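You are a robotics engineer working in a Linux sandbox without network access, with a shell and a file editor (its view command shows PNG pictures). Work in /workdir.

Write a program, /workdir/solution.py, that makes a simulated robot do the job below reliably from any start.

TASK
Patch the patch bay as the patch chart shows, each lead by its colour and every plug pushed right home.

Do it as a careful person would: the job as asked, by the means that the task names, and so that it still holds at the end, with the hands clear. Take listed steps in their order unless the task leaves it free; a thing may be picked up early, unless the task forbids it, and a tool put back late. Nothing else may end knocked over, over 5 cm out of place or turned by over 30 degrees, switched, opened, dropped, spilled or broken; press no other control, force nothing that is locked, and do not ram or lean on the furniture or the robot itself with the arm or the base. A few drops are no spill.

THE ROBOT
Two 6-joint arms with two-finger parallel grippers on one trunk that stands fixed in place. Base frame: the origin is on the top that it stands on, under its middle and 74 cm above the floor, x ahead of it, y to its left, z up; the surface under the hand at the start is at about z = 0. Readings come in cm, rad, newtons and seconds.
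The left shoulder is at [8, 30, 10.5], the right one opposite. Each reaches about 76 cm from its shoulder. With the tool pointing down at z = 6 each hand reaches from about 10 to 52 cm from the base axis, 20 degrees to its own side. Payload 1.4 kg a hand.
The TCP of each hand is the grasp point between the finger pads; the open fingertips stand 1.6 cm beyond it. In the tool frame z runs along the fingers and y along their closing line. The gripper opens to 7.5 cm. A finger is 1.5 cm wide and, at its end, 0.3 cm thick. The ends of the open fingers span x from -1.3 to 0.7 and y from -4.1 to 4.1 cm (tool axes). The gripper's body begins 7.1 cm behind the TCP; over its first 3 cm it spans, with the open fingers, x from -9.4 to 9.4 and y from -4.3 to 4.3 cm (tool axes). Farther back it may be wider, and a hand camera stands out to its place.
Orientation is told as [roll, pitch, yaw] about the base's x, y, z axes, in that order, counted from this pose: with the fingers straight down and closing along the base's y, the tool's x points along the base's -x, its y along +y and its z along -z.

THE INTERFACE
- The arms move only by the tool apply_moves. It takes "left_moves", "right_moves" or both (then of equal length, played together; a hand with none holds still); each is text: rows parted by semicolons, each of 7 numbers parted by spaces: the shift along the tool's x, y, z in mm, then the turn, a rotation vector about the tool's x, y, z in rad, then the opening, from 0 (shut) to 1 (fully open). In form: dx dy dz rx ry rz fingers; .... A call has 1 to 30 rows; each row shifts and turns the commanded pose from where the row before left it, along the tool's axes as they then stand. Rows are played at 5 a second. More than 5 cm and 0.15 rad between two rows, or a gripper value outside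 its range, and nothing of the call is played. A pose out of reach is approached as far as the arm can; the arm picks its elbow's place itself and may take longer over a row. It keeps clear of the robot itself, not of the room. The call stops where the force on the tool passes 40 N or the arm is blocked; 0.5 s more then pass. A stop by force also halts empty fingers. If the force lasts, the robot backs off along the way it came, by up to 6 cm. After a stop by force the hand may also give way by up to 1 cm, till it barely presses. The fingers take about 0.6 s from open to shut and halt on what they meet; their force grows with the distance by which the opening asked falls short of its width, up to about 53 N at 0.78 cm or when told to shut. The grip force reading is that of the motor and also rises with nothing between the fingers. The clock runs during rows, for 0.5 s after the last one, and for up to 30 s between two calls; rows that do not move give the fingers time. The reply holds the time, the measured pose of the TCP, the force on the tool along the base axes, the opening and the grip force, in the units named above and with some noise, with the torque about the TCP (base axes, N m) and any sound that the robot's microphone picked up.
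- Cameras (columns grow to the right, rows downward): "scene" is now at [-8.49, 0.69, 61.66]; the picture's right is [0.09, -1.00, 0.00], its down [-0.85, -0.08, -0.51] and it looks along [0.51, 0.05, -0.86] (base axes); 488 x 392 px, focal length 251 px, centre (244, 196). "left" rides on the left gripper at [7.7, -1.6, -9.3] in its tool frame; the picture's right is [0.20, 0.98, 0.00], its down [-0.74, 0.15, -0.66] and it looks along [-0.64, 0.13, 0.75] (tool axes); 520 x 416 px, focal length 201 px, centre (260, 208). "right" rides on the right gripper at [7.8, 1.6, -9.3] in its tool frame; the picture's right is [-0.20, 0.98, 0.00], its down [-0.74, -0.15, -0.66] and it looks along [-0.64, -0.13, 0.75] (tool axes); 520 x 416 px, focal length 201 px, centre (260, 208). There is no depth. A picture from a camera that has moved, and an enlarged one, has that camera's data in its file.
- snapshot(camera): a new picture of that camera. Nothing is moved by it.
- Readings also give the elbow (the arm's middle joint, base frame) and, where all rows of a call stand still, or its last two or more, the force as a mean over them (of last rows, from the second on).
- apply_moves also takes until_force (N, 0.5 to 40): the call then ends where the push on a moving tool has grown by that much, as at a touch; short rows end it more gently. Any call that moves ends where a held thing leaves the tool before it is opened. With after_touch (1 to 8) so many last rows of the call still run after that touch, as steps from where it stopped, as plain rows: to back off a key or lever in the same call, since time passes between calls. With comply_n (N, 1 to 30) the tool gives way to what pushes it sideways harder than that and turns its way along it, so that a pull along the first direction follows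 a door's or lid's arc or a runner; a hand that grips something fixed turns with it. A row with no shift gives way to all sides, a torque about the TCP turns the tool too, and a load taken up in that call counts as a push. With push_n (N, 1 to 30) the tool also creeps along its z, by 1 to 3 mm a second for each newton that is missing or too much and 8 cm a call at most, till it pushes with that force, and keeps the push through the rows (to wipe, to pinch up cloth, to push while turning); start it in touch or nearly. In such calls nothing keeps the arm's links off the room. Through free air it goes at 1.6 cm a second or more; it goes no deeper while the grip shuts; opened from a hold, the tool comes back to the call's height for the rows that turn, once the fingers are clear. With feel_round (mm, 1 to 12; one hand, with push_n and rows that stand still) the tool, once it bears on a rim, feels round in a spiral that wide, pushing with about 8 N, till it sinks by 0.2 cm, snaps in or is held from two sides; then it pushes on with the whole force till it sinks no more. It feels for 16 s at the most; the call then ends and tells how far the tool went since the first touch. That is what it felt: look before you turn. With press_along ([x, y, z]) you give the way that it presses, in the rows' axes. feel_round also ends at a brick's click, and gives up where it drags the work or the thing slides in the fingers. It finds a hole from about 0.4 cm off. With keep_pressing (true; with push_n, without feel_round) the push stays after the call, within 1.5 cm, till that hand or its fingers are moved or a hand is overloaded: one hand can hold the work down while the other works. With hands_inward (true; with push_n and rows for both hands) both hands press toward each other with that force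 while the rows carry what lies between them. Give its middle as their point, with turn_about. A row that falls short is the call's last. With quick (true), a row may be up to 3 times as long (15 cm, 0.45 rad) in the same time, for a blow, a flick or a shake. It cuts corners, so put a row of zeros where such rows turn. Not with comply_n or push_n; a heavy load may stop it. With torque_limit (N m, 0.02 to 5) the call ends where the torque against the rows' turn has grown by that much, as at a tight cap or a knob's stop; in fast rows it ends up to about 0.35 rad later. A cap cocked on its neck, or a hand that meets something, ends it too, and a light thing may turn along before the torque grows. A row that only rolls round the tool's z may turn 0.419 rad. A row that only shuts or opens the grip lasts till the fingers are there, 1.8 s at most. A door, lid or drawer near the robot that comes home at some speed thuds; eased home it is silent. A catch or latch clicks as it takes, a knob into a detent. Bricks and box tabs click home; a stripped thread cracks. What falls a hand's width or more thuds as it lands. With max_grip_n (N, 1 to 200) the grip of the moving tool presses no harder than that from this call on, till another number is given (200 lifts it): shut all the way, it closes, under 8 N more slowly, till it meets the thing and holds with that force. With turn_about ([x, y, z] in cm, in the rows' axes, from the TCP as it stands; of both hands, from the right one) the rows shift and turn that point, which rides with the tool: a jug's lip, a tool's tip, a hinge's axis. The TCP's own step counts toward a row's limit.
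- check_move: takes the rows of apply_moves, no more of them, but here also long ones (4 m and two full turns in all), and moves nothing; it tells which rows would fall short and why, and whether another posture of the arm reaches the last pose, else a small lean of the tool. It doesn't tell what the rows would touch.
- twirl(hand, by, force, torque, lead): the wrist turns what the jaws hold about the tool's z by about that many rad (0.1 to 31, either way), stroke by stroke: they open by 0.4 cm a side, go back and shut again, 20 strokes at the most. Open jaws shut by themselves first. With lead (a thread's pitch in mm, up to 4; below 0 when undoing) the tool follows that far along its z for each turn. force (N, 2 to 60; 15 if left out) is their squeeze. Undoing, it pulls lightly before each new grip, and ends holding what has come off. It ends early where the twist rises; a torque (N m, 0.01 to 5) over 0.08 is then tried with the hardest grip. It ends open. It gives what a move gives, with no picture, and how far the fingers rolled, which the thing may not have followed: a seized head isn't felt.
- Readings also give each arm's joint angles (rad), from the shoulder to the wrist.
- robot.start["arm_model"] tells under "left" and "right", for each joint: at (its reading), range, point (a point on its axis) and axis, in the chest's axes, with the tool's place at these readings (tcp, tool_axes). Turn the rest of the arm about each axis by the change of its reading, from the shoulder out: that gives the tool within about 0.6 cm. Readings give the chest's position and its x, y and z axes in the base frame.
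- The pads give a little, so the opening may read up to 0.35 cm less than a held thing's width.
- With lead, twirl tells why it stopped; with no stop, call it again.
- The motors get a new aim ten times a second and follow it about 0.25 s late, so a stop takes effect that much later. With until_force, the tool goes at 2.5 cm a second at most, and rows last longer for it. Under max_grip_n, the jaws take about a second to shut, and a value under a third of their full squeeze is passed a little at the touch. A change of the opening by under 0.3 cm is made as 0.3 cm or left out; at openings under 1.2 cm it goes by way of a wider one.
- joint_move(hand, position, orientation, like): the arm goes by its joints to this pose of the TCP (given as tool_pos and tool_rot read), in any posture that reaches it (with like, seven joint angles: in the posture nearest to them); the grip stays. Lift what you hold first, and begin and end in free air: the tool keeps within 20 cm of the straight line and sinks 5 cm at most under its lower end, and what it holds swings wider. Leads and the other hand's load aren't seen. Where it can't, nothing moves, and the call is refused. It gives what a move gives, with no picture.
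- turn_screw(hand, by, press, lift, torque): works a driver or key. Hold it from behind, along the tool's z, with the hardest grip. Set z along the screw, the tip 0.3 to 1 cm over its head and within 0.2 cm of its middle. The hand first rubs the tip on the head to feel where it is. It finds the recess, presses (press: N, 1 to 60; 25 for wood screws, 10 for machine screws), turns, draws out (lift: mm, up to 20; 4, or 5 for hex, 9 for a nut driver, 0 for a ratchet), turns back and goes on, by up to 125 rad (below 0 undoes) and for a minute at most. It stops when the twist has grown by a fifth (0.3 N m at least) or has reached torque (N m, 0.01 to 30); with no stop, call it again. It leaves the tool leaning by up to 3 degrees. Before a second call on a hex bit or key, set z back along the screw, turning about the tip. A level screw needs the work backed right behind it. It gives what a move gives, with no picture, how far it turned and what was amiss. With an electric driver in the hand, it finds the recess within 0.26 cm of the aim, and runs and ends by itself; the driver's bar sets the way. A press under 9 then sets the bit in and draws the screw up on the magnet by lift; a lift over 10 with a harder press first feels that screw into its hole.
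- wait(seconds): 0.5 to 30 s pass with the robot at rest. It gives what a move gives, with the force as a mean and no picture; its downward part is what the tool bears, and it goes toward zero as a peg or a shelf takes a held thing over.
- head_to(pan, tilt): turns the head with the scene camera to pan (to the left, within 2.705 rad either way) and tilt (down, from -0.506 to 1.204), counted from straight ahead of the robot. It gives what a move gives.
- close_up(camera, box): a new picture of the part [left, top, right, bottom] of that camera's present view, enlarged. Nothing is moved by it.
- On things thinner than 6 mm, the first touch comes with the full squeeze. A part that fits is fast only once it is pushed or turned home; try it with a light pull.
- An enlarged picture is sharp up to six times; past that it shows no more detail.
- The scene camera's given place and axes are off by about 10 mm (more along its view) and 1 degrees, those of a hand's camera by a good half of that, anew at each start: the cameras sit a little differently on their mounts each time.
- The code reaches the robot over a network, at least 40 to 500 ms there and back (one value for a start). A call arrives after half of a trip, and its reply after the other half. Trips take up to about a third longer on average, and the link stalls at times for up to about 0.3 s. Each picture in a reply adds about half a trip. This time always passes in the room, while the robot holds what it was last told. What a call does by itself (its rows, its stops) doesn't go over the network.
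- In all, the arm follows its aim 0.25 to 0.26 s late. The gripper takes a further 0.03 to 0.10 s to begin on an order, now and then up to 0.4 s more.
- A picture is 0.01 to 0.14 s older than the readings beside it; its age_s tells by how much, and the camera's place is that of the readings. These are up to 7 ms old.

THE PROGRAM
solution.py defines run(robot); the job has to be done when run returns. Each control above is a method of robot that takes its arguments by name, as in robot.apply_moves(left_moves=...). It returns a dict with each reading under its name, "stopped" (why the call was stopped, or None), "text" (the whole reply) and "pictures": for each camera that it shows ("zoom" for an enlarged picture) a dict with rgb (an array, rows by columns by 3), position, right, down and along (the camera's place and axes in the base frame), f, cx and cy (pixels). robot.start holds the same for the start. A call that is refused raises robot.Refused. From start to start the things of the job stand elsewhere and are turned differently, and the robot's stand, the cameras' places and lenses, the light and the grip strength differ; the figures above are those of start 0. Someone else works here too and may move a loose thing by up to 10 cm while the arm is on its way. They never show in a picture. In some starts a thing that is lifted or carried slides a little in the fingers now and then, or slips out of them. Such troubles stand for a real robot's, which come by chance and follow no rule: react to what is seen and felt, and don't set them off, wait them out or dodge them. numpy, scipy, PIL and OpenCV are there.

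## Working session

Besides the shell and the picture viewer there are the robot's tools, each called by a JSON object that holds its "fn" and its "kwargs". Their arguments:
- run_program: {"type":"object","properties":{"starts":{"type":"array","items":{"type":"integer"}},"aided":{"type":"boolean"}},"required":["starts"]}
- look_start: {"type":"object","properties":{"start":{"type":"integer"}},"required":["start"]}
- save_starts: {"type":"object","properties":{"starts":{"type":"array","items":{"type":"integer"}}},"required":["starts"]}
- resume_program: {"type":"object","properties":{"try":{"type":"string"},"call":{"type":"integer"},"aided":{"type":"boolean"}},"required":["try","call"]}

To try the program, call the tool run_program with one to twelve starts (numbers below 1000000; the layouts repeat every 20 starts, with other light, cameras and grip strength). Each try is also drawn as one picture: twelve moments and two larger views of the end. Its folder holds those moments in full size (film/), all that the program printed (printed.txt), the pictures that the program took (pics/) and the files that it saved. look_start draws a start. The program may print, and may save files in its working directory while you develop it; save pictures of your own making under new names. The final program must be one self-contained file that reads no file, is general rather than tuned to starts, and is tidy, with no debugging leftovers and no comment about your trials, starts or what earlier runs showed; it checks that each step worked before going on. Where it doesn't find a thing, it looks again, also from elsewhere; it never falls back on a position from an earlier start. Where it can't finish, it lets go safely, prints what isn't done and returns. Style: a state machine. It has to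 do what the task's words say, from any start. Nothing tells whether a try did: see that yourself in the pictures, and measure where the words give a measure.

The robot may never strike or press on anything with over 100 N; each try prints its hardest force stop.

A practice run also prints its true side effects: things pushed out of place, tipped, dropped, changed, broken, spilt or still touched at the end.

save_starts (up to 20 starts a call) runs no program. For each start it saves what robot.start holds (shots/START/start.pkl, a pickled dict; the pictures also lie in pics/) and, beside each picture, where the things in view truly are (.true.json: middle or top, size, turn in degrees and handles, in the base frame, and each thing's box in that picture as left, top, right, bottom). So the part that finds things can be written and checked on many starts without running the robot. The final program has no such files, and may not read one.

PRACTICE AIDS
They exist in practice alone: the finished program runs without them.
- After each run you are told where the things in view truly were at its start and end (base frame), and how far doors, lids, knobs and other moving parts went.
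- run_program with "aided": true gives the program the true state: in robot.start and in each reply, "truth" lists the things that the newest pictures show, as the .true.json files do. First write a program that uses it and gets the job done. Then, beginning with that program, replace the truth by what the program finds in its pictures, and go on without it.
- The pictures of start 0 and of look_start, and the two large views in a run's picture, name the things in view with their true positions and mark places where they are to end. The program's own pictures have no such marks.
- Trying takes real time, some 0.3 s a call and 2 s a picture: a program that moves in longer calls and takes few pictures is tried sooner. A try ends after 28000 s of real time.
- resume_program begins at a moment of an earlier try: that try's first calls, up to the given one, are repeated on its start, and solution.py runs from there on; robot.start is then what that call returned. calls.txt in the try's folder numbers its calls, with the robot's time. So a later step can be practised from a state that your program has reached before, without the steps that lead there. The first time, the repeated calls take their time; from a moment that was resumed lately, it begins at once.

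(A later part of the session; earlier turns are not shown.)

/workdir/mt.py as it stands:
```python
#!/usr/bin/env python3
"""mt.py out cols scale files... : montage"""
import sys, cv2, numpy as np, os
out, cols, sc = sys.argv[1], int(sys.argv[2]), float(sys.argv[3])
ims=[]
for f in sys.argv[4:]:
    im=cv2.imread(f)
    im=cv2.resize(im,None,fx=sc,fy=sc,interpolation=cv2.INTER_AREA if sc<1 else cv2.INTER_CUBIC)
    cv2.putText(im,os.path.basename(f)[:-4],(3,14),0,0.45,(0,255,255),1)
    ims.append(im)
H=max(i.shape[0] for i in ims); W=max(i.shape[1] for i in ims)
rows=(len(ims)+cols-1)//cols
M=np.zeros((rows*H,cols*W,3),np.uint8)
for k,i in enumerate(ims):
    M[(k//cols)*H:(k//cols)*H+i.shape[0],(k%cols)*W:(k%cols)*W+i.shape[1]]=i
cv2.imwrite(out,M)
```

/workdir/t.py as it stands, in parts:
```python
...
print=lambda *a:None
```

```bash
cd /workdir && cat src/h_eyes.py
```

```text
# ---------------------------------------------------------------- looking

HEAD_TILT = 0.95
DOTS_Z, BOARD_LEAN = 13.5, 0.45                     # the height of the chart's lower dots, and its board's lean in rad
ALL_ROUND = heading(np.arange(0, 360, 7.5))
FINGER_TIP = np.array([0.45, 0.12, FINGER_END])     # the corner that the camera sees, beyond half the gap


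def level_pose(pose):
    return Pose(np.array([*pose.p[:2], PANEL_Z]), about_z(bearing(pose.R[:, 0])))


def fan(axis, about, degrees):
    return turn(np.radians(degrees)[:, None] * about) @ axis


class Head:
    """The scene camera, set level by the bay's panel."""

    def __init__(self, link, tilt):
        self.link = link
        link.robot.head_to(pan=0.0, tilt=tilt)
        picture = link.picture('scene')
        self.tone = white_balance(picture)
        self.lens = View(picture, self.tone)
        self.shift, self.rotation = np.zeros(3), np.eye(3)

    def look(self, points=None, margin=0, pixels=None):
        if points is not None:
            pixels = self.lens.project(points)
        box = None if pixels is None else zoom_box(self.lens, pixels, margin)
        return View(self.link.picture('scene', box), self.tone).move(self.shift, self.rotation)

    def look_at_bay(self, bay):
        corners = np.array([[x, y, 0] for x in (-9, 9) for y in (-16, 16)])
        return self.look(bay.p + corners @ bay.R.T)

    def find_bay(self, print_, patches, last=None):
        """The panel's pose and the view that shows it."""
        for anew in (last is None, True):
            if anew:
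                poses = [Pose(np.array([32, 0, PANEL_Z]), about_z(a)) for a in range(-45, 46, 3)]
                last = search_panel(self.look(), print_, poses, 16)[0]
            view = self.look_at_bay(last)
            poses = [Pose(last.p, about_z(a) @ last.R) for a in (-3, 0, 3)]
            panel, worth = locate_panel(view, print_, poses, 6, (2, 0.03), patches)
            note('scene bay', panel.p, round(bearing(panel.R[:, 0]), 1), round(worth, 1))  #DBG
            if worth > 6:
                return panel, view
        raise Setback("the bay isn't in view")

    def set_level(self, panel):
        self.rotation = turn_onto(panel.R[:, 2], UP)
        middle = self.lens.eye + self.rotation @ (panel.p - self.lens.eye)
        self.shift = UP * (PANEL_Z - middle[2])
        self.lens.move(self.shift, self.rotation)
        return level_pose(Pose(middle, self.rotation @ panel.R))

    def read_chart(self):
        """The chart, and the pose of its board, which leans back."""
        middle = chart_middle(self.lens)
        for half in (70, 95, 55):
            view = self.look(pixels=[middle + [15, 0]], margin=np.array([half, 1]))
            found = read_chart(view)
            if found:
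                dots = view.on_plane(found[1][1], DOTS_Z * UP)
                return found[0], Pose(dots.mean(axis=0), about_z(bearing(dots[0] - dots[-1]) - 90) @ turn([0, BOARD_LEAN, 0]))
        raise Setback("the chart can't be read")


def lying_plugs(view, room, colour, near=None, reach=np.inf):
    """Plugs of a colour that lie on the table or on the bay, in a view."""
    def hidden(points, height):
        """Whether the line of sight to these points passes through a plugged-in plug or the bay."""
        behind = np.zeros(len(points), bool)
        for z in np.arange(height + 0.5, 11.1, 1.0):
            on_way = points + (view.eye - points) * ((z - points[:, 2:]) / (view.eye[2] - points[:, 2:]))
            behind |= room.from_bay(on_way) < -1.0
            for jack, plugged in room.seated.items():
                if plugged == colour and z > PANEL_Z:
                    behind |= np.linalg.norm((on_way - room.mouth(jack))[:, :2], axis=1) < 1.4
        return behind

    found = []
    for height in (BARREL_RADIUS, PANEL_Z + BARREL_RADIUS):
        def allowed(points):
            off = room.from_bay(points * [1, 1, 0] + PANEL_Z * UP)
            fits = (off > -0.05) & (points[:, 0] > 4) & (points[:, 0] < 54) if height < PANEL_Z else off < 0.01
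            if near is not None:
                fits &= np.linalg.norm((points - near)[:, :2], axis=1) < reach
            return fits & ~hidden(points, height)

        anchor = np.array([*(room.bay.p if near is None else near)[:2], height])
        found += find_plugs(view, colour, anchor, UP, ALL_ROUND, allowed)
    return best_apart(found)


def best_apart(plugs):
    """The plugs by their score, without those that repeat a better one."""
    kept = []
    for plug in sorted(plugs, key=lambda plug: -plug.score):
        if all(flat_distance(plug.centre, other.centre) > 1.3 for other in kept):
            kept.append(plug)
    return kept


def calibrate(arm):
    """Finds where the hand's camera really sits, by where it shows the fingertips at two openings."""
    views, tips = [], []
    for gap in (STROKE, 2.5):
        arm.grip(gap)
        views.append(arm.look([FINGER_TIP * [1, 0, 1]], 5.0))
        tips.append([FINGER_TIP * [1, y, 1] + [0, y * arm.gap / 2, 0] for y in (-1, 1)])
    down = unit(views[0].project(FINGER_TIP - [0.5, 0, 1]) - views[0].project(FINGER_TIP))
    seen = [(view, tip, pixel) for view, other, pair in zip(views, views[::-1], tips)
            for tip, pixel in zip(pair, finger_tips(view, other, down))]
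    mark(views[1], 'fingers', points=[p for _, _, p in seen])  #DBG
    if len(seen) < 4:
        return False
    fit = least_squares(lambda x: np.concatenate([view.project(tip - x) - pixel for view, tip, pixel in seen]),
                        np.zeros(3), loss='soft_l1')
    note('mount', arm.hand, fit.x, fit.fun)  #DBG
    if np.abs(fit.fun).max() > 5 or np.linalg.norm(fit.x) > 2.5:
        return False
    arm.mount = arm.mount + fit.x
    return True


def rest_height(axes):
    """How high the barrel's middle is when a plug with that axis rests on its barrel or on its tip."""
    return np.maximum(BARREL_RADIUS + BARREL_HALF * np.abs(axes[..., 2]), PIN_RADIUS - TIP * axes[..., 2])


def match_lying(view, colour, guess, reach):
    """The pose of a plug near a guess in a close view. Its cable may hold its rear up."""
    floor = PANEL_Z * (guess.centre[2] > PANEL_Z)

    def unlikely(centres, axes):
        return 0.02 * (centres[:, 2] - floor - rest_height(axes)) ** 2 + 0.05 * np.abs(axes[:, 2]) + 0.2 * np.maximum(axes[:, 2], 0)

    level = fan(heading(bearing(guess.axis)), UP, np.arange(-42, 43, 6))
    found = find_plugs(view, colour, guess.centre, UP, np.vstack([level, unit(level - 0.35 * UP), -level]),
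                       lambda points: np.linalg.norm(points - guess.centre, axis=1) < reach, 0.15, 0.3)
    like, fits = view.likeness(colour), []
    for rough, slope, ahead, lift in itertools.product(found[:2], (0, 0.2, 0.5), (0, 0.5), (-0.3, 0.7)):
        axis = unit(heading(bearing(rough.axis)) - slope * UP)
        centre = view.on_plane(view.project(rough.centre + ahead * rough.axis), UP * (floor + rest_height(axis) + lift))
        if rough.score > 0.6 * found[0].score:
            fits.append(match_plug(view, like, Plug(centre, axis, 0.0), unlikely))
    best = max(fits, key=lambda plug: plug.score - 0.03 * flat_distance(plug.centre, guess.centre), default=None)
    note('lying', [round(p.score, 2) for p in fits], best and (best.centre, best.axis))  #DBG
    mark(view, 'lying', [best] if best else [], guess=guess, colour=colour)  #DBG
    if best is None or best.score < 0.4:
        return None
    return best._replace(centre=np.array([*best.centre[:2], floor + rest_height(best.axis)]))


def sight_lying(arm, colour, guess):
    """A lying plug's pose from a hand's close look."""
    expected = within(guess, arm.pose)
    return match_lying(arm.look([expected.centre + 1.2 * expected.axis], 4.2).placed(arm.pose), colour, guess, 2.4)


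def match_offered(view, colour, guess, reach):
    """The pose of an upright plug within `reach` of a guess, in a close view; None if none shows clearly."""
    def unlikely(centres, axes):
        return (0.04 * np.sum((centres - guess.centre) ** 2, axis=1) + 4 * (1 - axes @ guess.axis)) / reach ** 2

    like, sight = view.likeness(colour, upright=True), unit(guess.centre - view.eye)
    aside = unit(np.cross(sight, guess.axis))
    grid = np.mgrid[-reach:reach:0.15, -reach:reach:0.3, -12:13:6].reshape(3, -1).T
    centres, axes = guess.centre + grid[:, :2] @ [aside, np.cross(aside, sight)], fan(guess.axis, sight, grid[:, 2])
    logs = cv2.GaussianBlur(view.logs, (0, 0), 0.09 * view.f / np.linalg.norm(guess.centre - view.eye))
    worths = contour_worths(view, like, logs, centres, axes, 0.18) - unlikely(centres, axes)
    starts, fits = [], []
    for k in np.argsort(-worths):
        if len(starts) < 4 and all(np.linalg.norm(centres[k] - other.centre) > 0.7 for other in starts):
            starts.append(Plug(centres[k], axes[k], 0.0))
    for start in starts:
        rough = match_plug(view, like, start, unlikely)
        fit = fit_plug(view, like, rough, (0.8, 0.03), (0.2, 0.12, 0.08))
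        fits.append(fit._replace(score=0.7 * rough.score + 0.3 * fit.score))
    best = max(fits, key=lambda plug: plug.score)
    note('sight', [round(p.score, 2) for p in fits], best.centre - guess.centre, best.axis)  #DBG
    mark(view, 'offer', [best], guess=guess, colour=colour, reach=reach)  #DBG
    return best if best.score > 0.66 else None


def sight_offered(arm, colour, guess, reach):
    """The pose of the plug that the other hand holds up, from a hand's close look."""
    expected = within(guess, arm.pose)
    view = arm.look([expected.centre + 1.2 * expected.axis], reach + 3.0)
    return match_offered(view.placed(arm.pose), colour, guess, reach)


class Held:
    """The plug in the hand that plugs it in, in that tool's axes, as its camera shows it."""

    def __init__(self, arm, colour, plug):
        self.arm, self.colour, self.plug, self.views = arm, colour, plug, []
        self.seen = False      # whether the last look showed it

    @property
    def root(self):
        return self.plug.centre + BARREL_HALF * self.plug.axis

    @property
    def tip(self):
        return self.plug.centre + TIP * self.plug.axis

    def follow(self, view):
        """Finds the barrel's front again, which may have moved in the fingers."""
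        like = view.likeness(self.colour, upright=True)
        guesses = [self.plug._replace(centre=self.plug.centre + d * self.plug.axis) for d in (0, -0.5, 0.5, -1.0, 1.0)]
        fits = [fit_plug(view, like, guesses[0], (0.3, 0.03), (0.25, 0.12, 0.08), True)]
        if fits[0].score < 0.85:
            fits += [fit_plug(view, like, guess, (0.4, 0.08), held=True) for guess in guesses]
        fit = max(fits, key=lambda plug: plug.score)
        self.seen = fit.score > 0.45
        if not self.seen:
            mark(view, 'lost', [fit], guess=self.plug, colour=self.colour); note('follow lost', fit.score)  #DBG
            return
        shift = fit.centre + BARREL_HALF * fit.axis - self.root
        moved = np.linalg.norm(np.cross(shift, unit(self.root - view.eye))) > 0.08
        note('follow', round(fit.score, 2), shift, 'MOVED' * int(moved))  #DBG
        if moved:
            self.plug, self.views = fit, []

    def measure(self):
        """Looks closely at the plug while its tip is in free air."""
        if not 0.9 < self.arm.gap < 1.6:
            raise Setback(f'the {self.colour} plug has left the fingers')
        view = self.arm.look([self.root + 0.9 * self.plug.axis], 2.6)
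        self.follow(view)
        if not self.seen:
            return
        self.views.append(view)
        like = view.likeness(self.colour, upright=True)
        plug = fit_plug(view, like, self.plug, (0.5, 0.03), (0.12, 0.08), True)
        plug = aim_at_tip(self.views, plug, 0.11)
        plug = fit_plug(view, like, plug, (0.5, 0.003), (0.08,), True)
        self.plug = aim_at_tip(self.views, plug, 0.03)
        mark(view, 'held', [self.plug], colour=self.colour)  #DBG
        note('held', self.plug.centre, np.degrees([np.arctan2(*self.plug.axis[[0, 2]]), self.plug.axis[1]]), 'tip', self.tip, round(self.plug.score, 2))  #DBG


class Target:
    """A jack as the plugging hand's camera shows it.

    The hand is turned a few degrees from its readings; `skew` is that turn, found by the level panel.
    """

    def __init__(self, arm, room, print_, jack):
        self.arm, self.room, self.print_, self.jack = arm, room, print_, jack
        self.panel, self.skew = room.bay, np.eye(3)

    @property
    def mouth(self):
        return self.panel.p + self.panel.R @ JACKS[self.jack]

    @property
    def hand(self):
        pose = self.arm.pose
        return Pose(pose.p, self.skew @ pose.R)

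    def offset(self, point):
        """Where a point of the tool is, from the jack's mouth."""
        return self.hand.p + self.hand.R @ point - self.mouth

    def depth(self, plug):
        """How deep a held plug is in the jack, by where the camera's line to the barrel's rim passes over it."""
        eye = self.offset(self.arm.lens.eye + self.arm.mount)
        rim = self.offset(plug.centre + BARREL_HALF * plug.axis) + BARREL_RADIUS * heading(bearing(eye))
        return PIN_LENGTH - eye[2] + (eye[2] - rim[2]) * (np.hypot(*eye[:2]) - BARREL_RADIUS) / flat_distance(rim, eye)

    def pose(self, plug, yaw, height, aside=0.0):
        """The pose to ask of the arm for the plug's tip to stand at that height over the jack."""
        pose = over_jack(self.panel, self.jack, plug, yaw, height)
        return Pose(pose.p + aside, self.skew.T @ pose.R)

    def adopt(self, panel, hand):
        upright = turn_onto(panel.R[:, 2], UP)
        self.skew = upright @ self.skew
        self.panel = Pose(hand.p + upright @ (panel.p - hand.p), upright @ panel.R)

    def search(self):
        """Finds the panel in the whole picture, though the bay may have been moved. Tells whether it did."""
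        hand = self.hand
        view = self.arm.look().placed(hand)
        found = []
        for reach, yaws in ((3, (-4, 0, 4)), (13, range(-20, 21, 5))):
            turns = [turn(np.radians(angles)) for angles in itertools.product((-4, 0, 4), (-4, 0, 4), yaws)]
            poses = [Pose(hand.p + Q @ (self.panel.p - hand.p), Q @ self.panel.R) for Q in turns]
            found.append(locate_panel(view, self.print_, poses, reach, (1.0, 0.06)))
            best = max(found, key=lambda fit: fit[1])[0]
            found += [fit_panel(view, self.print_, JACK_PATCHES + LABEL_PATCHES, shifted(best, y * best.R[:, 1]), (1, 0.03))
                      for y in (-8, -4, 4, 8)]
            found.sort(key=lambda fit: -fit[1])
            panel, worth = found[0]
            rival = max([w for other, w in found if np.linalg.norm(other.p - panel.p) > 2], default=0)
            note('search', reach, round(worth, 1), round(rival, 1), panel.p - self.panel.p, np.degrees(rotvec(panel.R @ self.panel.R.T)))  #DBG
            if worth > 4.5 and worth > rival + 0.8:
                mark(view, 'panel', panel=panel)  #DBG
                self.adopt(panel, hand)
                return True
        mark(view, 'nopanel', panel=panel)  #DBG
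        return False

    def look(self, held=None):
        """A look at the jack and a plug at it. Tells whether the panel is about where it was thought to be."""
        hand = self.hand
        inward = self.panel.p + self.panel.R @ (JACKS[self.jack] * [0, 0.7, 0])
        spots = (np.array([self.mouth, inward]) - hand.p) @ hand.R
        close = self.arm.look([*spots, HOLD + HELD.axis], 3.0)
        if held is not None:
            held.follow(close)
        patches = JACK_PATCHES + LABEL_PATCHES
        fits = [fit_panel(close.placed(hand), self.print_, patches, self.panel, (0.5, 0.015))]
        if fits[0][1] < 4:
            fits.append(fit_panel(self.arm.look().placed(hand), self.print_, patches, self.panel, (0.5, 0.015)))
        panel, worth = max(fits, key=lambda fit: fit[1])
        shift = np.linalg.norm(panel.p + panel.R @ JACKS[self.jack] - self.mouth)
        found = worth > 1.4 and shift < 0.3 * worth
        if found:
            self.adopt(panel, hand)
        mark(close.placed(self.hand), 'jack', [placed(held.plug, self.hand)] if held else [], self.panel, self.mouth, colour=held and held.colour)  #DBG
        note('jack', found, round(worth, 1), round(shift, 2), *(('tip', self.offset(held.tip), 'root', self.offset(held.root)) if held else ()), 'skew', np.degrees(rotvec(self.skew)))  #DBG
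        return found
```

```bash
cd /workdir && cat t.py; cat src/x_debug.py; cat v/mock.py; cat v/dev.py; cat v/t19.py; cat ed.py; cat sm.py
```

```text
_survey=Patcher.survey
def _s(self):
    if len(self.room.seated)>=10 and not self.proud: return _survey(self)
    if sum(self.setbacks.values())>=7 or self.link.readings['clock']>1300: return State.DONE
    return _survey(self)
Patcher.survey=_s
print=lambda *a:None


import os, pickle
np.set_printoptions(precision=2, suppress=True, linewidth=250)
_LOG = None
_N = [0]
def _fmt(x):
    if isinstance(x, (float, np.floating)): return '%.2f' % x
    if isinstance(x, (tuple, list)): return '(' + ' '.join(_fmt(y) for y in x) + ')'
    return str(x)
def note(*a):
    global _LOG
    if _LOG is None: _LOG = open('log.txt', 'w')
    _LOG.write(' '.join(_fmt(x) for x in a) + '\n'); _LOG.flush()
def note_move(arm, r):
    ex = [l[:160] for l in r['text'].split('\n') if not l.startswith(('clock', 'left_', 'right_', 'chest', 'head', 'left joints', 'right joints'))]
    note('  mv', '%.1f' % r['clock'], arm.hand[0], arm.pose.p, 'lag', arm.aim.p - arm.pose.p, 'F', np.round(r[arm.hand + '_force']).astype(int), 'gap', arm.gap, *ex)
def mark(view, tag, plugs=(), panel=None, mouth=None, points=(), whole=False, **extra):
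    im = np.clip(view.rgb[:, :, ::-1] * 1.35, 0, 255).astype(np.uint8).copy(); col = (255, 255, 0)
    ip = lambda p: tuple(int(np.clip(round(x * 16), -1e6, 1e6)) for x in p)
    for p in plugs:
        for pr in (BARREL, PIN):
            c, _ = outline(view, pr, p.centre, p.axis); cv2.polylines(im, [np.round(c * 16).astype(np.int32)], True, col, 1, cv2.LINE_AA, 4)
    if panel is not None:
        for j in JACKS.reshape(-1, 3):
            c = view.project(panel.p + (j + 0.33 * heading(np.arange(0, 360, 30))) @ panel.R.T)
            cv2.polylines(im, [np.round(np.clip(c, -9999, 9999) * 16).astype(np.int32)], True, (255, 0, 255), 1, cv2.LINE_AA, 4)
    for p in points: cv2.circle(im, ip(p), 40, col, 1, cv2.LINE_AA, 4)
    _N[0] += 1
    plain = lambda x: [plain(y) for y in x] if isinstance(x, (list, tuple)) else x
    pickle.dump(dict(rgb=view.rgb.astype(np.uint8), position=view.eye, right=view.axes[0], down=view.axes[1], along=view.axes[2], f=view.f, cx=view.middle[0] + 0.5, cy=view.middle[1] + 0.5,
                     tone=log_colours(view.rgb[:9, :9])[2, 2] - view.logs[2, 2], plugs=plain(plugs), panel=plain(panel), **{k: plain(v) for k, v in extra.items()}), open('m%03d_%s.pkl' % (_N[0], tag), 'wb'))
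    cv2.imwrite('m%03d_%s.jpg' % (_N[0], tag), im, [cv2.IMWRITE_JPEG_QUALITY, 88]); note('  pic', _N[0], tag)
"""dry run of the state machine: kinematic robot, perception replaced by a toy world"""
exec(open('/workdir/v/dev.py').read())
import random
LOG=[]
note=lambda *a,**k:LOG.append(' '.join(_fmt(x) for x in a))
mark=note_move=lambda *a,**k:None
class Refused(Exception): pass
class Mock:
    Refused=Refused
    def __init__(s,n,seed,fail):
        s.start=pickle.load(open('/workdir/shots/%d/start.pkl'%n,'rb')); s.r=dict(s.start); s.r['text']=''; s.r['stopped']=None; s.rnd=random.Random(seed); s.fail=fail; s.pose={}
        for h in('left','right'): s.pose[h]=Pose(np.array(s.r[h+'_tool_pos']),Rotation.from_euler('xyz',s.r[h+'_tool_rot']).as_matrix()@FINGERS_DOWN)
        s.J=None
    def bad(s): return s.rnd.random()<s.fail
    def apply_moves(s,**k):
        (key,text),=k.items(); h=key[:-6]; p,R=s.pose[h]; rows=np.array([[float(x) for x in r.split()] for r in text.split(';')]); assert len(rows)<=30
        for r in rows:
            assert np.linalg.norm(r[:3])<=50 and np.linalg.norm(r[3:6])<=0.15 and 0<=r[6]<=1
            p=p+R@r[:3]/10; R=R@turn(r[3:6])
        s.pose[h]=Pose(p,R); s.r=dict(s.r); s.r['clock']+=0.2*len(rows)+0.7
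        s.r[h+'_tool_pos']=list(p); s.r[h+'_tool_rot']=list(Rotation.from_matrix(R@FINGERS_DOWN).as_euler('xyz'))
        J=s.J; want=rows[-1,6]*7.5
        if want>0: s.r[h+'_finger_gap']=want
        elif s.r[h+'_finger_gap']>1.7: s.r[h+'_finger_gap']=0.0 if s.bad() else 0.5 if J.giver.hand==h and J.by_pin and STATE[0]=='PICK' else 1.25
        s.r['text']='' if s.bad() else 'snap'; s.r['stopped']='the force' if s.rnd.random()<s.fail/10 else None
        return s.r
    def check_move(s,**k): return {'text':'' if s.bad() else 'every row is in reach'}
    def head_to(s,**k): return s.r
    def joint_move(s,**k): raise Refused('no')
    def snapshot(s,camera): return {'pictures':s.start['pictures']}
    def close_up(s,camera,box): return {'pictures':{'zoom':s.start['pictures'][camera]}}
STATE=['']
def note(*a):
    if a[0]=='=====': STATE[0]=a[1]; SEEN[a[1]]+=1
    LOG.append(' '.join(_fmt(x) for x in a))
SEEN=Counter()
calibrate=lambda arm:True
def go(n,seed,fail):
    global lying_plugs,sight_lying,sight_offered,match_patches
    m=Mock(n,seed,fail); J=m.J=Patcher(m)
    T=json.load(open(glob.glob('/workdir/shots/%d/pics/*scene*.true.json'%n)[0]))['things']
    P=[(t['name'].split()[0],Plug(np.array(t['centre'])-1.05*heading(ang(t)),heading(ang(t)),0.9)) for t in T if t['name'].endswith(' plug')]
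    def lp(view,room,colour,near=None,reach=np.inf):
        L=[p for c,p in P if c==colour]
        return [] if m.bad() else L
    lying_plugs=lp
    sight_lying=lambda arm,c,g:None if m.bad() else g
    sight_offered=lambda arm,c,g,r:None if m.bad() else g
    def fb(self,print_,patches,last=None):
        return Pose(np.array([33.,0,PANEL_Z]),about_z(5)),self.lens
    Head.find_bay=fb
    match_patches=lambda *a:(0,0,np.array([0.9 if m.rnd.random()<0.01 else 0.1]))
    Head.read_chart=lambda self:({'red':(0,2),'blue':(1,0),'yellow':(2,4),'green':(4,1),'white':(5,3)},Pose(np.array([58.,0,13.5]),turn([0,.45,0])))
    def meas(self): self.views=[1]; self.seen=True
    Held.measure=meas
    Target.search=lambda self:not m.bad()
    def look(self,held=None):
        if held: held.seen=not m.bad()
        return not m.bad()
    Target.look=look
    J.run(); return m.r['clock']
def ang(t):
    a=[v for k,v in t.items() if 'turn' in k or 'yaw' in k][0]-90
    return a if np.cos(np.radians(a))<0 else a+180
if __name__=='__main__':
    print_=print
    for n in eval(sys.argv[1]):
        out=[]; print=lambda *a:out.append(' '.join(map(str,a))); t=time.time()
        c=go(n,n,float(sys.argv[2])); print_(n,round(c),'%.0fs'%(time.time()-t),out[-1][:150])
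    print_(SEEN)
import glob,json,sys,time,pickle,os
for f in sorted(glob.glob('/workdir/src/[a-y]_*.py')): exec(compile(open(f).read(),f,'exec'))
np.set_printoptions(precision=2,suppress=True,linewidth=200)
def load(path):
    path=path[:-4] if path.endswith('.png') else path
    d=json.load(open(path+'.json')); d['rgb']=cv2.imread(path+'.png')[:,:,::-1].copy(); return d
def bgr(v,g=1.0): return np.clip(v.rgb[:,:,::-1]*g,0,255).astype(np.uint8).copy()
def ip(p): return tuple(int(round(x*16)) for x in p)
def draw(im,v,p,col=(255,255,0),txt=True):
    for pr in (BARREL,PIN):
        c,_=outline(v,pr,p.centre,p.axis); cv2.polylines(im,[np.round(c*16).astype(np.int32)],True,col,1,cv2.LINE_AA,4)
    if txt: cv2.putText(im,'%.2f'%p.score,tuple(int(x) for x in v.project(p.centre)+8),0,0.4,col,1)
def mont(ims,cols,out='/workdir/v/a.png',sc=1):
    H=max(i.shape[0] for i in ims); W=max(i.shape[1] for i in ims); rows=-(-len(ims)//cols); M=np.zeros((rows*H,cols*W,3),np.uint8)
    for k,i in enumerate(ims): M[k//cols*H:k//cols*H+i.shape[0],k%cols*W:k%cols*W+i.shape[1]]=i if i.ndim==3 else i[...,None]
    cv2.imwrite(out,cv2.resize(M,None,fx=sc,fy=sc,interpolation=cv2.INTER_AREA))
def marked(path):
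    d=pickle.load(open(glob.glob(path+'*.pkl')[0],'rb')); v=View(d,d['tone'])
    d['plugs']=[Plug(*p) for p in d['plugs']]; d['panel']=d['panel'] and Pose(*d['panel'])
    return v,d
exec(open('/workdir/v/dev.py').read())
room=Room(); room.edges=[(50,0),(-90,0)]
# feasible low holding poses of the right hand
for z in (7.2,12):
  print('z',z)
  for x in range(14,31,3):
    row=[]
    for y in range(6,-25,-4):
        ok=[]
        for yaw in range(-60,121,10):
            pose=barrel_hold(Plug(np.array([x,y,z-0.5]),-UP,1),yaw)
            if leeway(joints_for(-1,pose))>0.08 and room.clearance(-1,pose,1.3,HELD)>1.5: ok.append(yaw)
        row.append('%4d..%-4d'%(ok[0],ok[-1]) if ok else '    -     ')
    print(x,' '.join(row))
print('y  ',list(range(6,-25,-4)))
print('offer poses left hand: feasible swings')
for wall in (41,50):
  room.edges=[(wall,0),(-90,0)]
  for x in range(14,34,3):
    row=[]
    for y in range(0,29,4):
        ok=[s for s in range(-30,61,10) for pose in [Pose(np.array([x,y,12.]),tool_axes(s-90,75))] if leeway(joints_for(1,pose))>0.1 and room.clearance(1,pose,0.5)>1.5]
        row.append('%4d..%-4d'%(ok[0],ok[-1]) if ok else '    -     ')
    print(x,' '.join(row))
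  print('y  ',list(range(0,29,4)))
def sub(f,*pairs):
    p='/workdir/src/'+f; s=open(p).read()
    for a,b in zip(pairs[::2],pairs[1::2]):
        assert s.count(a)==1,(f,s.count(a),a[:70])
        s=s.replace(a,b)
    open(p,'w').write(s)
def block(f,start,end,new):
    p='/workdir/src/'+f; s=open(p).read(); assert s.count(start)==1,(f,start,s.count(start))
    i=s.index(start); j=len(s) if end is None else s.index(end,i+1)
    open(p,'w').write(s[:i]+new+s[j:])
#!/usr/bin/env python3
"""one-line-per-pick summary of logs"""
import sys,glob,re
for d in sorted(glob.glob('/workdir/runs/%s_start*'%sys.argv[1])):
    try: L=open(d+'/log.txt').read().split('\n')
    except Exception: print(d,'no log'); continue
    print('##',d.split('/')[-1]); cur=''; pic=0; ok=0
    for l in L:
        w=l.split()
        if l.startswith('  pic'): pic=int(w[1])
        elif l.startswith('====='):
            if w[1]=='APPROACH':
                if cur: print(cur)
                cur=' t%.0f #%d %s%s%s'%(float(w[-1]),pic+1,w[2][0],w[3][1:],w[4][:-1])
            elif w[1] in('FREE','SHIFT','OFFER','TAKE','ENTER','PRESS','REGRIP','RESEAT','SEARCH'): cur+=' '+w[1][:2]+w[1][2]*(w[1][0]=='R')
        elif l.startswith('SETBACK'): cur+=' !!#%d '%pic+l[8:100]
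        elif l.startswith('free'): cur+='(%s)'%w[-1]
        elif l.startswith('press'): cur+=' %s%s:%s'%(w[1],'s'*('snap' in l),w[-1])
        elif l.startswith('released'): cur+=' OK '+w[1]; ok+=1
        elif l.startswith('jack') and cur.rstrip('.').endswith('EN'): cur+='.'
        elif l.startswith('NOTE'): cur+=' <'+l[5:]+'>'
    print(cur); print(' seated',ok)
```

```bash
cd /workdir && cat src/c_plug.py src/b_view.py
```

```text
# ---------------------------------------------------------------- plugs

def plug_scores(view, like, centres, axes, apart):
    """How well the picture shows a plug at each centre (rows) with each axis (columns).

    `apart` is how far a background of the plug's own colour counts against it.
    """
    sight = unit(centres - view.eye)[:, None]
    across = np.cross(axes[None], sight)
    sine = np.maximum(np.linalg.norm(across, axis=-1, keepdims=True), 0.3)
    across = across / sine
    rim = BARREL_RADIUS * np.sqrt(1 - np.minimum(sine, 1) ** 2) / sine

    def pixels(along, side, beyond=0):
        along, side = (x.ravel() for x in np.meshgrid(along, side))
        along = along + np.sign(along) * beyond
        return view.project(centres[:, None, None] + along[..., None] * axes[None, :, None]
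                            + side[:, None] * across[:, :, None])

    def edge(inner, outer):
        step = np.linalg.norm(sample(view.logs, inner) - sample(view.logs, outer), axis=-1)
        return (sample(like, inner) * ramp(step, 0.08, 0.35)).mean(axis=-1)

    body = np.linspace(-1.3, 1.3, 5)
    filled = sample(like, pixels(body, [-0.3, 0, 0.3])).mean(axis=-1)
    sides = [edge(pixels(body, [0.5 * s]), pixels(body, [0.92 * s])) for s in (-1, 1)]
    ends = edge(pixels([-1.35, 1.35], [-0.45, 0.45]), pixels([-1.9, 1.9], [-0.55, 0.55], 0.6 * rim))
    cable = sample(like, pixels([-2.0, -2.4, -2.8], [0], rim)).mean(axis=-1)
    pin = [2.2, 2.7, 3.2, 3.7]
    metal = sample(view.logs, pixels(pin, [-0.15, 0.15], 0.6 * rim))
    beside = sample(view.logs, pixels(pin, [-0.6, 0.6], 0.6 * rim))
    stands_out = ramp(np.linalg.norm(metal - beside, axis=-1), 0.1, 0.5).mean(axis=-1)
    coloured = sample(like, pixels(pin, [-0.15, 0, 0.15], rim)).mean(axis=-1)
    barrel = filled * (0.3 * (sides[0] + sides[1]) + 0.2 * np.minimum(*sides) + 0.2 * ends)
    ahead, behind = (sample(like, pixels([s], np.linspace(-1.2, 1.2, 9), rim)).max(axis=-1) for s in (5.5, -5.5))
    around = [sample(like, pixels(body, [-1.15, 1.15])).mean(axis=-1),
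              sample(like, pixels([-2.4, -2.9], [-0.6, 0.6], rim)).mean(axis=-1)]
    alone = (1 - apart * around[0]) * (1 - apart * around[1])
    return barrel * alone * (0.55 + 0.2 * cable + 0.17 * stands_out - 0.2 * coloured + 0.08 * (behind - ahead))


def find_plugs(view, colour, point, normal, axes, allowed, least=0.4, apart=0.7):
    """Plugs whose barrels lie in a plane, best first. `allowed` tells where to look in it."""
    like = view.likeness(colour)
    scale = view.f / np.linalg.norm(point - view.eye)
    width = max(2, int(0.5 * scale))
    solid = (cv2.blur(like, (width, width)) > 0.7) & (apart * cv2.blur(like, (7 * width, 7 * width)) < 0.5)
    stride = max(1, int(0.14 * scale))
    uv = np.argwhere(solid[::stride, ::stride])[:, ::-1] * stride
    centres = view.on_plane(uv, point, normal)
    centres = centres[allowed(centres) & ((centres - view.eye) @ view.axes[2] > 0)]
    if not len(centres):
        return []
    scores = np.vstack([plug_scores(view, like, centres[i:i + 200], axes, apart)
                        for i in range(0, len(centres), 200)])
    found = []
    for i in np.argsort(-scores.max(axis=1)):
        if scores[i].max() < least:
            break
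        if all(np.linalg.norm(centres[i] - other.centre) > 1.3 + abs(unit(centres[i] - other.centre) @ other.axis)
               for other in found):
            found.append(Plug(centres[i], axes[scores[i].argmax()], float(scores[i].max())))
    return found


def outline(view, profile, centre, axis):
    """Corners and outward normals of a round part's convex outline in a picture."""
    a = unit(np.cross(axis, centre - view.eye))
    angles = np.linspace(0, 2 * np.pi, 32, endpoint=False)[:, None]
    ring = np.cos(angles) * a + np.sin(angles) * np.cross(axis, a)
    uv = view.project(np.vstack([centre + along * axis + radius * ring for along, radius in profile]))
    corners = uv[cv2.convexHull(uv.astype(np.float32), returnPoints=False).ravel()]
    edges = unit(np.roll(corners, -1, axis=0) - corners)
    normals = edges[:, ::-1] * [1, -1]
    return corners, normals * np.sign(np.sum(normals * (corners - corners.mean(axis=0))))


def outline_points(view, profile, centre, axis, count):
    """Evenly spaced points of that outline, with their normals."""
    corners, normals = outline(view, profile, centre, axis)
    sides = np.roll(corners, -1, axis=0) - corners
    lengths = np.linalg.norm(sides, axis=1)
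    ends = np.cumsum(lengths)
    places = np.linspace(0, ends[-1], count, endpoint=False)
    side = np.searchsorted(ends, places, side='right')
    return corners[side] + (places - ends[side] + lengths[side])[:, None] * unit(sides)[side], normals[side]


def barrel_edges(view, like, plug, reach, held):
    """The barrel's edge in a picture, within `reach` cm of the plug's outline, and how much of it was sought."""
    points, normals = outline_points(view, BARREL, plug.centre, plug.axis, 260 if held else 130)
    scale = view.f / np.linalg.norm(plug.centre - view.eye)
    front = view.project(plug.centre + BARREL_HALF * plug.axis)
    ahead = unit(front - view.project(plug.centre))
    # The rim of the shaded rear face doesn't stand out, and fingers hide the sides of a held barrel.
    sought = (normals @ ahead > -0.5) | (plug.axis @ unit(plug.centre - view.eye) < 0.25)
    if held:
        sought &= (front - points) @ ahead < 0.6 * scale
    points, normals = points[sought], normals[sought]
    offsets = np.arange(-reach * scale - 1, reach * scale + 1.01, 0.5)
    lines = points[:, None] + offsets[:, None] * normals[:, None]
    smooth = cv2.GaussianBlur(view.rgb, (0, 0), 1.0)
    near, far = normals[:, None], max(2.5, 0.1 * scale) * normals[:, None]
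    slope = np.linalg.norm(sample(smooth, lines + near) - sample(smooth, lines - near), axis=-1)
    step = np.linalg.norm(sample(view.logs, lines + far) - sample(view.logs, lines - far), axis=-1)
    inside = sample(like, lines - far)
    worth = inside * ramp(step, 0.08, 0.3) * (1.1 - sample(like, lines + far))
    worth = cv2.GaussianBlur(worth.astype(np.float32), (0, 0), 3.0, sigmaY=0.6)
    merit = slope * worth * np.exp(-0.5 * (offsets / (reach * scale + 1)) ** 2)
    peak = (slope[:, 1:-1] >= slope[:, :-2]) & (slope[:, 1:-1] > slope[:, 2:])
    best = 1 + np.argmax(merit[:, 1:-1] * peak, axis=1)
    rows = np.arange(len(points))
    before, at, after = (slope[rows, best + k] for k in (-1, 0, 1))
    fine = np.clip(0.25 * (before - after) / np.minimum(before - 2 * at + after, -1e-6), -0.5, 0.5)
    good = peak[rows, best - 1] & (inside[rows, best] > 0.4) & (step[rows, best] > 0.12)
    edges = points + (offsets[best] + fine)[:, None] * normals
    return edges[good & np.all((edges > 3) & (edges < view.size - 4), axis=1)], len(points)


def fit_plug(view, like, guess, doubt, reaches=(0.4, 0.25, 0.12, 0.08), held=False):
    """Fits the barrel's outline. `doubt` is the guess's error in cm and rad.

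    The score is the share of the outline that the picture bears out.
    """
    scale = view.f / np.linalg.norm(guess.centre - view.eye)
    a = unit(np.cross(guess.axis, guess.centre - view.eye))
    tilts = np.array([a, np.cross(guess.axis, a)])

    def plug(x, score=0.0):
        return Plug(guess.centre + x[:3], unit(guess.axis + x[3:] @ tilts), score)

    def misses(x, points):
        corners, normals = outline(view, BARREL, *plug(x)[:2])
        return np.max(points @ normals.T - np.sum(corners * normals, axis=1), axis=1) / scale

    def residuals(x, points, noise):
        return np.r_[0.4 * np.arctan(misses(x, points) / noise), x[:3] / doubt[0], x[3:] / doubt[1]]

    x = np.zeros(5)
    for reach in reaches:
        points, sought = barrel_edges(view, like, plug(x), reach, held)
        if len(points) < 20:
            return plug(x)
        x = least_squares(residuals, x, args=(points, reach / 4), x_scale=[1, 1, 1, 0.3, 0.3], max_nfev=25).x
    return plug(x, float(np.sum(np.abs(misses(x, points)) < 0.04) / sought))


def tip_worths(view, root, axes, swings):
    """How well a picture shows the pin's end for each axis from its root (rows), shifted sideways (columns)."""
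    smooth = cv2.GaussianBlur(view.grey, (0, 0), 1.0)
    middle = axes[len(axes) // 2]
    tip = view.project(root + PIN_LENGTH * middle)
    scale = view.f / np.linalg.norm(root + PIN_LENGTH * middle - view.eye)
    ahead = unit(tip - view.project(root))
    shifts = (view.project(root + PIN_LENGTH * (middle + swings)) - tip)[:, None]

    def edges(points, normals):
        reach = max(1.5, 0.03 * scale) * normals
        step = sample(smooth, points + shifts + reach) - sample(smooth, points + shifts - reach)
        return np.maximum(np.tanh(step / 0.12), 0.6 * np.tanh(-step / 0.25)).mean(axis=1)

    worths = []
    for axis in axes:
        points, normals = outline_points(view, PIN, root - BARREL_HALF * axis, axis, 150)
        short = ((points @ ahead).max() - points @ ahead) / scale
        end, side = normals @ ahead > 0.35, (np.abs(normals @ ahead) < 0.35) & (short < 0.8)
        worths.append(0.6 * edges(points[end], normals[end]) + 0.4 * edges(points[side], normals[side])
                      - 0.3 * edges(points[side] + 0.8 * scale * ahead, normals[side]))
    return np.array(worths)


def aim_at_tip(views, plug, spread):
    """The plug with its axis through the pin's tip, and how clearly pictures from one place show that tip.

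    The barrel's outline hardly tells how the plug leans toward the camera; the pin's length does.
    """
    root = plug.centre + BARREL_HALF * plug.axis
    aside = unit(np.cross(plug.axis, root - views[-1].eye))
    leans = np.linspace(-2.5 * spread, 2.5 * spread, 61)
    axes = turn(leans[:, None] * aside) @ plug.axis
    swings = np.linspace(-spread, spread, 41)[:, None] * aside
    worths = np.mean([tip_worths(view, root, axes, swings) for view in views], axis=0)
    i, j = np.unravel_index(np.argmax(worths - 0.03 * (leans[:, None] / spread) ** 2), worths.shape)
    axis = unit(axes[i] + swings[j])
    return Plug(root - BARREL_HALF * axis, axis, float(worths[i, j]))


def contour_worths(view, like, logs, centres, axes, width):
    """How well a picture shows the sides, rims and tip of a plug at each pose, with edges `width` cm wide."""
    back = unit(view.eye - centres)
    facing = np.sum(back * axes, axis=1, keepdims=True)
    near = unit(back - facing * axes)
    frames = np.stack([axes, near, np.cross(axes, near)], axis=1)

    def pixels(along, radius, degrees):
        along, angle = (x.ravel() for x in np.meshgrid(along, np.radians(degrees)))
        points = np.column_stack([along, radius * np.cos(angle), radius * np.sin(angle)])
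        return view.project(centres[:, None] + points @ frames)

    def edge(points, further):
        normals = unit(further - points)[..., ::-1] * [1, -1] * width * scale
        step = np.linalg.norm(sample(logs, points + normals) - sample(logs, points - normals), axis=-1)
        return np.tanh(step / 0.25).mean(axis=1)

    def sides(along, radius):
        return edge(pixels(along, radius, [-87, 87]), pixels(along + 0.1, radius, [-87, 87]))

    def rim(along, radius, degrees):
        degrees = np.r_[degrees, np.negative(degrees)]
        return edge(pixels([along], radius, degrees), pixels([along], radius, degrees + 3))

    scale = view.f / np.linalg.norm(centres[0] - view.eye)
    face, body = ramp(facing[:, 0], -0.05, 0.05), np.linspace(-1.2, 1.3, 8)
    tip = rim(TIP - 0.05, 0.26, [135, 165]) * face + rim(TIP - 0.05, 0.26, [15, 45]) * (1 - face)
    colour = ramp(sample(like, pixels(body[1::2], BARREL_RADIUS, [-45, 0, 45])).mean(axis=1), 0, 0.7)
    return colour * (0.33 * sides(body, BARREL_RADIUS) + 0.15 * sides(np.linspace(2.4, TIP - 0.3, 6), PIN_RADIUS)
                     + 0.13 * rim(BARREL_HALF, BARREL_RADIUS, [10, 30, 50, 70]) + 0.12 * tip
                     + 0.12 * rim(BARREL_HALF, BARREL_RADIUS, np.where(face[0] > 0.5, [105, 120, 135, 145], [20, 40, 60, 80]))
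                     + 0.15 * rim(0.09 - BARREL_HALF, 0.62, np.where(face[0] > 0.5, [25, 40, 55, 70], [110, 125, 140, 155])))


def match_plug(view, like, guess, unlikely):
    """The pose near a guess whose contours fit best, by drawing poses round the best ones so far.

    `unlikely` gives a cost for centres and axes.
    """
    sight = unit(guess.centre - view.eye)
    aside = unit(np.cross(guess.axis, sight))
    shifts = np.array([0.15 * aside, 0.3 * np.cross(sight, aside), 0.6 * sight])
    tilts = np.array([0.08 * aside, 0.2 * np.cross(guess.axis, aside)])
    scale = view.f / np.linalg.norm(guess.centre - view.eye)
    random, mean, spread = np.random.default_rng(0), np.zeros(5), np.eye(5)
    for width in (0.16, 0.12, 0.09, 0.07, 0.05, 0.04):
        logs = cv2.GaussianBlur(view.logs, (0, 0), 0.5 * width * scale)
        for _ in range(2):
            draws = np.vstack([mean, random.multivariate_normal(mean, spread, 300)])
            centres, axes = guess.centre + draws[:, :3] @ shifts, unit(guess.axis + draws[:, 3:] @ tilts)
            worths = contour_worths(view, like, logs, centres, axes, width) - unlikely(centres, axes)
            best = np.argsort(-worths)[:30]
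            mean, spread = draws[best].mean(axis=0), 1.5 * np.cov(draws[best].T)
    return Plug(centres[best[0]], axes[best[0]], float(worths[best[0]]))
# ---------------------------------------------------------------- pictures

# Colours as (log R/G, log B/G), counted from neutral grey.
HUES = {'red': (1.2, -0.19), 'blue': (-0.41, 0.61), 'yellow': (0.19, -1.54), 'green': (-0.76, -0.65)}
WOOD = np.array([0.11, -0.22])
COLOURS = (*HUES, 'white')


def log_colours(rgb, blur=0.8):
    return np.log(cv2.GaussianBlur(np.asarray(rgb, np.float32), (0, 0), blur) + 6)


def chroma(logs):
    return logs[..., [0, 2]] - logs[..., [1]]


def sample(image, uv):
    """Values of an image at pixel positions; those of its border beyond it."""
    points = np.asarray(uv, np.float32).reshape(-1, 2)
    count = len(points)
    points = np.resize(points, (-(-count // 512), 512, 2))
    values = cv2.remap(image, points, None, cv2.INTER_LINEAR, borderMode=cv2.BORDER_REPLICATE)
    return values.reshape(-1, *image.shape[2:])[:count].reshape(*np.shape(uv)[:-1], *image.shape[2:])


class View:
    """A picture and its camera."""

    def __init__(self, picture, tone=0.0):
        self.rgb = np.asarray(picture['rgb'], np.float32)
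        self.eye = np.array(picture['position'], float)
        self.axes = np.array([picture['right'], picture['down'], picture['along']], float)
        self.f = picture['f']
        self.middle = np.array([picture['cx'], picture['cy']]) - 0.5
        self.size = np.array(self.rgb.shape[1::-1])
        self.logs = (log_colours(self.rgb) - tone).astype(np.float32)
        self.grey = self.logs.mean(axis=2)

    def move(self, shift, rotation=np.eye(3), about=None):
        """Corrects the camera's pose."""
        about = self.eye if about is None else about
        self.eye = about + rotation @ (self.eye - about) + shift
        self.axes = self.axes @ rotation.T
        return self

    def within(self, pose):
        """The same view, told in the axes of a pose."""
        return copy.copy(self).move(-pose.p).move(0, pose.R.T, np.zeros(3))

    def placed(self, pose):
        """A view that is told in a pose's axes, in the base frame."""
        return copy.copy(self).move(pose.p, pose.R, np.zeros(3))

    def project(self, points):
        d = (points - self.eye) @ self.axes.T
        return self.middle + self.f * d[..., :2] / np.maximum(d[..., 2:], 0.1)

    def shows(self, points, margin=0):
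        uv = self.project(points)
        return np.all((uv >= margin) & (uv <= self.size - 1 - margin), axis=-1)

    def rays(self, uv):
        xy = (np.asarray(uv, float) - self.middle) / self.f
        return unit(xy @ self.axes[:2] + self.axes[2])

    def on_plane(self, uv, point, normal=UP):
        rays = self.rays(uv)
        return self.eye + rays * ((point - self.eye) @ normal / (rays @ normal))[..., None]

    def likeness(self, colour, upright=False):
        """How much each pixel looks like a lead of that colour, from 0 to 1."""
        c = chroma(self.logs)
        if colour == 'white' and upright:
            # The side of an upright plug is lit from the table and takes on its hue.
            return (ramp(np.linalg.norm(c - 0.7 * WOOD, axis=2), 0.3, 0.2) * ramp(self.grey, -1.25, -0.8)).astype(np.float32)
        if colour == 'white':
            # Shade is lit from the table, and makes both the wood and a white thing warmer.
            towards_grey = 1 - c @ WOOD / (WOOD @ WOOD) + 0.5 * np.clip(-self.grey, 0, 1.2)
            like = ramp(towards_grey, 0.3, 0.65) * ramp(np.linalg.norm(c, axis=2), 0.36, 0.24)
            around = cv2.blur(self.grey, (int(self.f / 5) + 1,) * 2)
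            lit = np.maximum(ramp(self.grey, -1.15, -0.8), ramp(self.grey - around, -0.1, 0.15) * ramp(self.grey, -1.5, -1.1))
            return (like * lit).astype(np.float32)
        hue = np.array(HUES[colour])
        along = c @ hue / (hue @ hue)
        across = np.abs(c @ [-hue[1], hue[0]]) / (hue @ hue)
        low = 0.4 if colour == 'yellow' else 0.3
        return (ramp(along, low, low + 0.22) * ramp(across / np.maximum(along, 0.1), 0.5, 0.3)).astype(np.float32)


def white_balance(picture):
    """The log colour of a grey as bright as the table, from a picture that shows the table."""
    view = View(picture)
    spots = np.mgrid[12:42:0.5, -36:36:0.5, 0:1].reshape(3, -1).T
    logs = sample(view.logs, view.project(spots[view.shows(spots)]))
    logs = logs[(np.linalg.norm(chroma(logs) - [0.2, -0.4], axis=1) < 0.22) & (logs[:, 1] > np.median(logs[:, 1]) - 0.3)]
    red, blue = np.median(chroma(logs), axis=0) - WOOD
    return np.median(logs[:, 1]) + np.array([red, 0, blue])
```

```bash
cd /workdir && ls runs/033_start21 | head -5; ls runs/033_start21/film; python3 sm.py 033 | cut -c1-220
```

```text
calls.txt
film
film.png
log.txt
m001_fingers.jpg
00_0s.png
01_45s.png
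02_84s.png
03_134s.png
04_193s.png
05_308s.png
06_433s.png
07_630s.png
08_740s.png
09_916s.png
10_1071s.png
11_1309s.png
## 033_start20
 t13 #6 b10 FR(0.23) SH
 t51 #11 b10 OF TA EN.... PR 14:2.04 18s:2.36 REG PR 14:3.00 18:3.02 22:3.03 OK 3.02
 t154 #36 b01 SH
 t188 #43 b01 OF TA EN.... PR 14:1.86 18s:3.06 OK 2.67
 t267 #62 r12 OF TA EN... PR 14:2.00 18s:3.06 OK 2.74
 t345 #80 r00 OF TA !!#85 TAKE the right hand hasn't got the red plug: its fingers are 1.85 cm apart
 t413 #89 r00 OF TA EN.............. PR 14:1.79 18:2.61 22:2.79 24:2.78 26:2.85 26:2.87 REG PR 14:1.67 18:1.95 22:2.72 24:2.85 26:2.81 26:2.85 REG PR 14:1.52 18:1.84 22:2.72 24:2.84 26:2.79 26:2.80 REG !!#136 REGRIP the 
 t645 #150 g11 OF TA EN........ PR 14:1.55 18s:2.20 REG PR 14:1.30 REG PR 14:1.16 REG !!#176 REGRIP the green plug doesn't go home RES REG !!#180 REGRIP the left hand hasn't got the green plug: its fingers are 0.43 cm ap
 t791 #184 y14 OF TA EN... PR 14:2.10 18:2.80 22:2.67 24:2.72 26:2.74 26:2.79 REG PR 14s:3.09 OK 2.73
 t890 #208 y02 OF TA EN.... PR 14:1.96 18s:3.02 OK 2.60
 t971 #228 w13 OF TA EN... PR 14:1.88 18s:3.06 OK 2.70
 t1048 #245 w05 !!#245 APPROACH the white plug isn't where it was seen
 t1070 #249 w05 !!#249 APPROACH the white plug isn't where it was seen
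 seated 7
## 033_start21
 t15 #6 y14 FR(0.23) SH
 t57 #11 y14 OF TA EN.... PR 14:2.05 18s:3.07 OK 2.54
 t142 #29 y02 OF TA EN.... PR 14:2.00 18s:3.06 OK 3.02
 t224 #48 b10 OF TA EN.... PR 14:2.00 18s:3.05 OK 2.46
 t314 #67 b01 OF TA EN.... PR 14:1.99 18s:3.01 OK 2.40
 t401 #87 r12 OF TA EN.... PR 14:2.01 18s:3.00 OK 2.79
 t487 #106 r00 !!#108 PICK the right hand hasn't got the red plug: its fingers are 0.0 cm apart
 t520 #112 r00 OF TA EN... PR 14:1.93 18s:3.00 OK 2.47
 t608 #132 g11 OF TA EN... PR 14:2.07 18s:3.04 OK 2.17
 t694 #150 g04 OF TA EN........................ PR 14:2.04 18:2.85 22:2.97 REG PR 14:2.07 18:1.96 22:2.15 24:2.50 26s:1.24 26:2.42 REG PR 14:1.50 18:2.67 22:2.76 24:2.38 REG !!#221 REGRIP the green plug doesn't go home R
 t1035 #244 w13 OF TA EN........ PR 14:1.89 18s:2.58 OK 2.13 SE
 t1157 #268 w05 !!#268 APPROACH the white plug isn't where it was seen SE
 t1192 #273 w05 !!#273 APPROACH the white plug isn't where it was seen SE
 t1233 #278 w05 !!#279 APPROACH the white plug isn't where it was seen SE
 t1275 #284 w05 !!#286 APPROACH the white plug isn't where it was seen
 seated 8
## 033_start30
 t16 #6 y14 OF TA EN... PR 14:2.11 18s:3.01 OK 2.64
 t113 #24 y02 !!#25 PICK the right hand hasn't got the yellow plug: its fingers are 0.0 cm apart
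 t145 #29 y02 OF TA EN......... PR 14:2.02 18:2.91 22:3.06 REG PR 14:2.74 18:2.80 22:2.87 24:2.80 26:2.80 REG PR 14:2.79 18s:3.02 OK 2.50
 t315 #67 g11 OF TA EN... PR 14:2.07 18s:3.03 OK 2.72
 t406 #86 g04 !!#87 PICK the green plug lies where the left hand cannot take it
 t445 #91 g04 !!#92 PICK the green plug isn't under the hand
 t470 #96 r12 OF TA EN.... PR 14:2.10 18s:3.02 OK 2.48
 t564 #115 b10 OF TA !!#119 TAKE the right hand hasn't got the blue plug: its fingers are 1.98 cm apart
 t640 #123 b10 !!#125 PICK the blue plug lies where the left hand cannot take it
 t679 #129 b10 !!#129 APPROACH the blue plug lies where the left hand cannot take it
 t703 #133 b10 !!#133 APPROACH the blue plug lies where the left hand cannot take it
 seated 4
## 033_start33
 t20 #7 y14 OF TA EN.... PR 14:2.04 18s:3.01 OK 2.71
 t110 #25 y02 !!#28 PICK the right hand hasn't got the yellow plug: its fingers are 0.0 cm apart
 t147 #32 y02 !!#32 APPROACH the yellow plug lies where the right hand cannot take it
 t170 #36 y02 OF TA EN...... PR 14:2.04 18s:3.08 OK 2.82
 t272 #59 r12 OF TA EN.... PR 14:1.95 18s:3.07 OK 2.74
 t359 #78 b10 OF TA !!#83 TAKE the right hand hasn't got the blue plug: its fingers are 2.2 cm apart
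 t429 #87 b10 OF TA EN... PR 14:2.01 18s:3.07 OK 2.70
 t511 #105 w13 OF TA EN..... PR 14:2.00 18s:3.00 OK 2.48
 t604 #125 w05 SH
 t666 #132 b01 !!#132 APPROACH the blue plug isn't where it was seen
 t694 #136 b01 !!#135 APPROACH the right arm didn't get there: out of reach
 t721 #139 b01 !!#138 APPROACH the right arm didn't get there: out of reach <recover back_off the right arm didn't get there: out of reach> <recover back_off the right arm didn't get there: out of reach>
 t749 #142 b01 !!#141 APPROACH the right arm didn't get there: out of reach <recover back_off the right arm didn't get there: out of reach> <recover back_off the right arm didn't get there: out of reach>
 seated 5
```

View /workdir/start0/pics/000_scene.png

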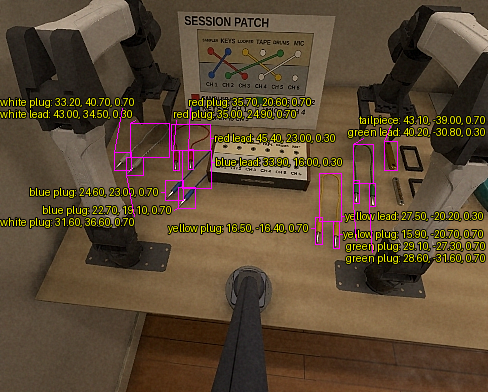

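```bash
cd /workdir && rm -f v/a.png && python3 mt.py v/a.png 2 1.0 runs/033_start21/film/04_193s.png runs/033_start21/film/07_630s.png runs/033_start21/film/09_916s.png runs/033_start21/film/11_1309s.png; python3 -c "
import cv2;print(cv2.imread('/workdir/v/a.png').shape)"
```

```text
(800, 1280, 3)
```

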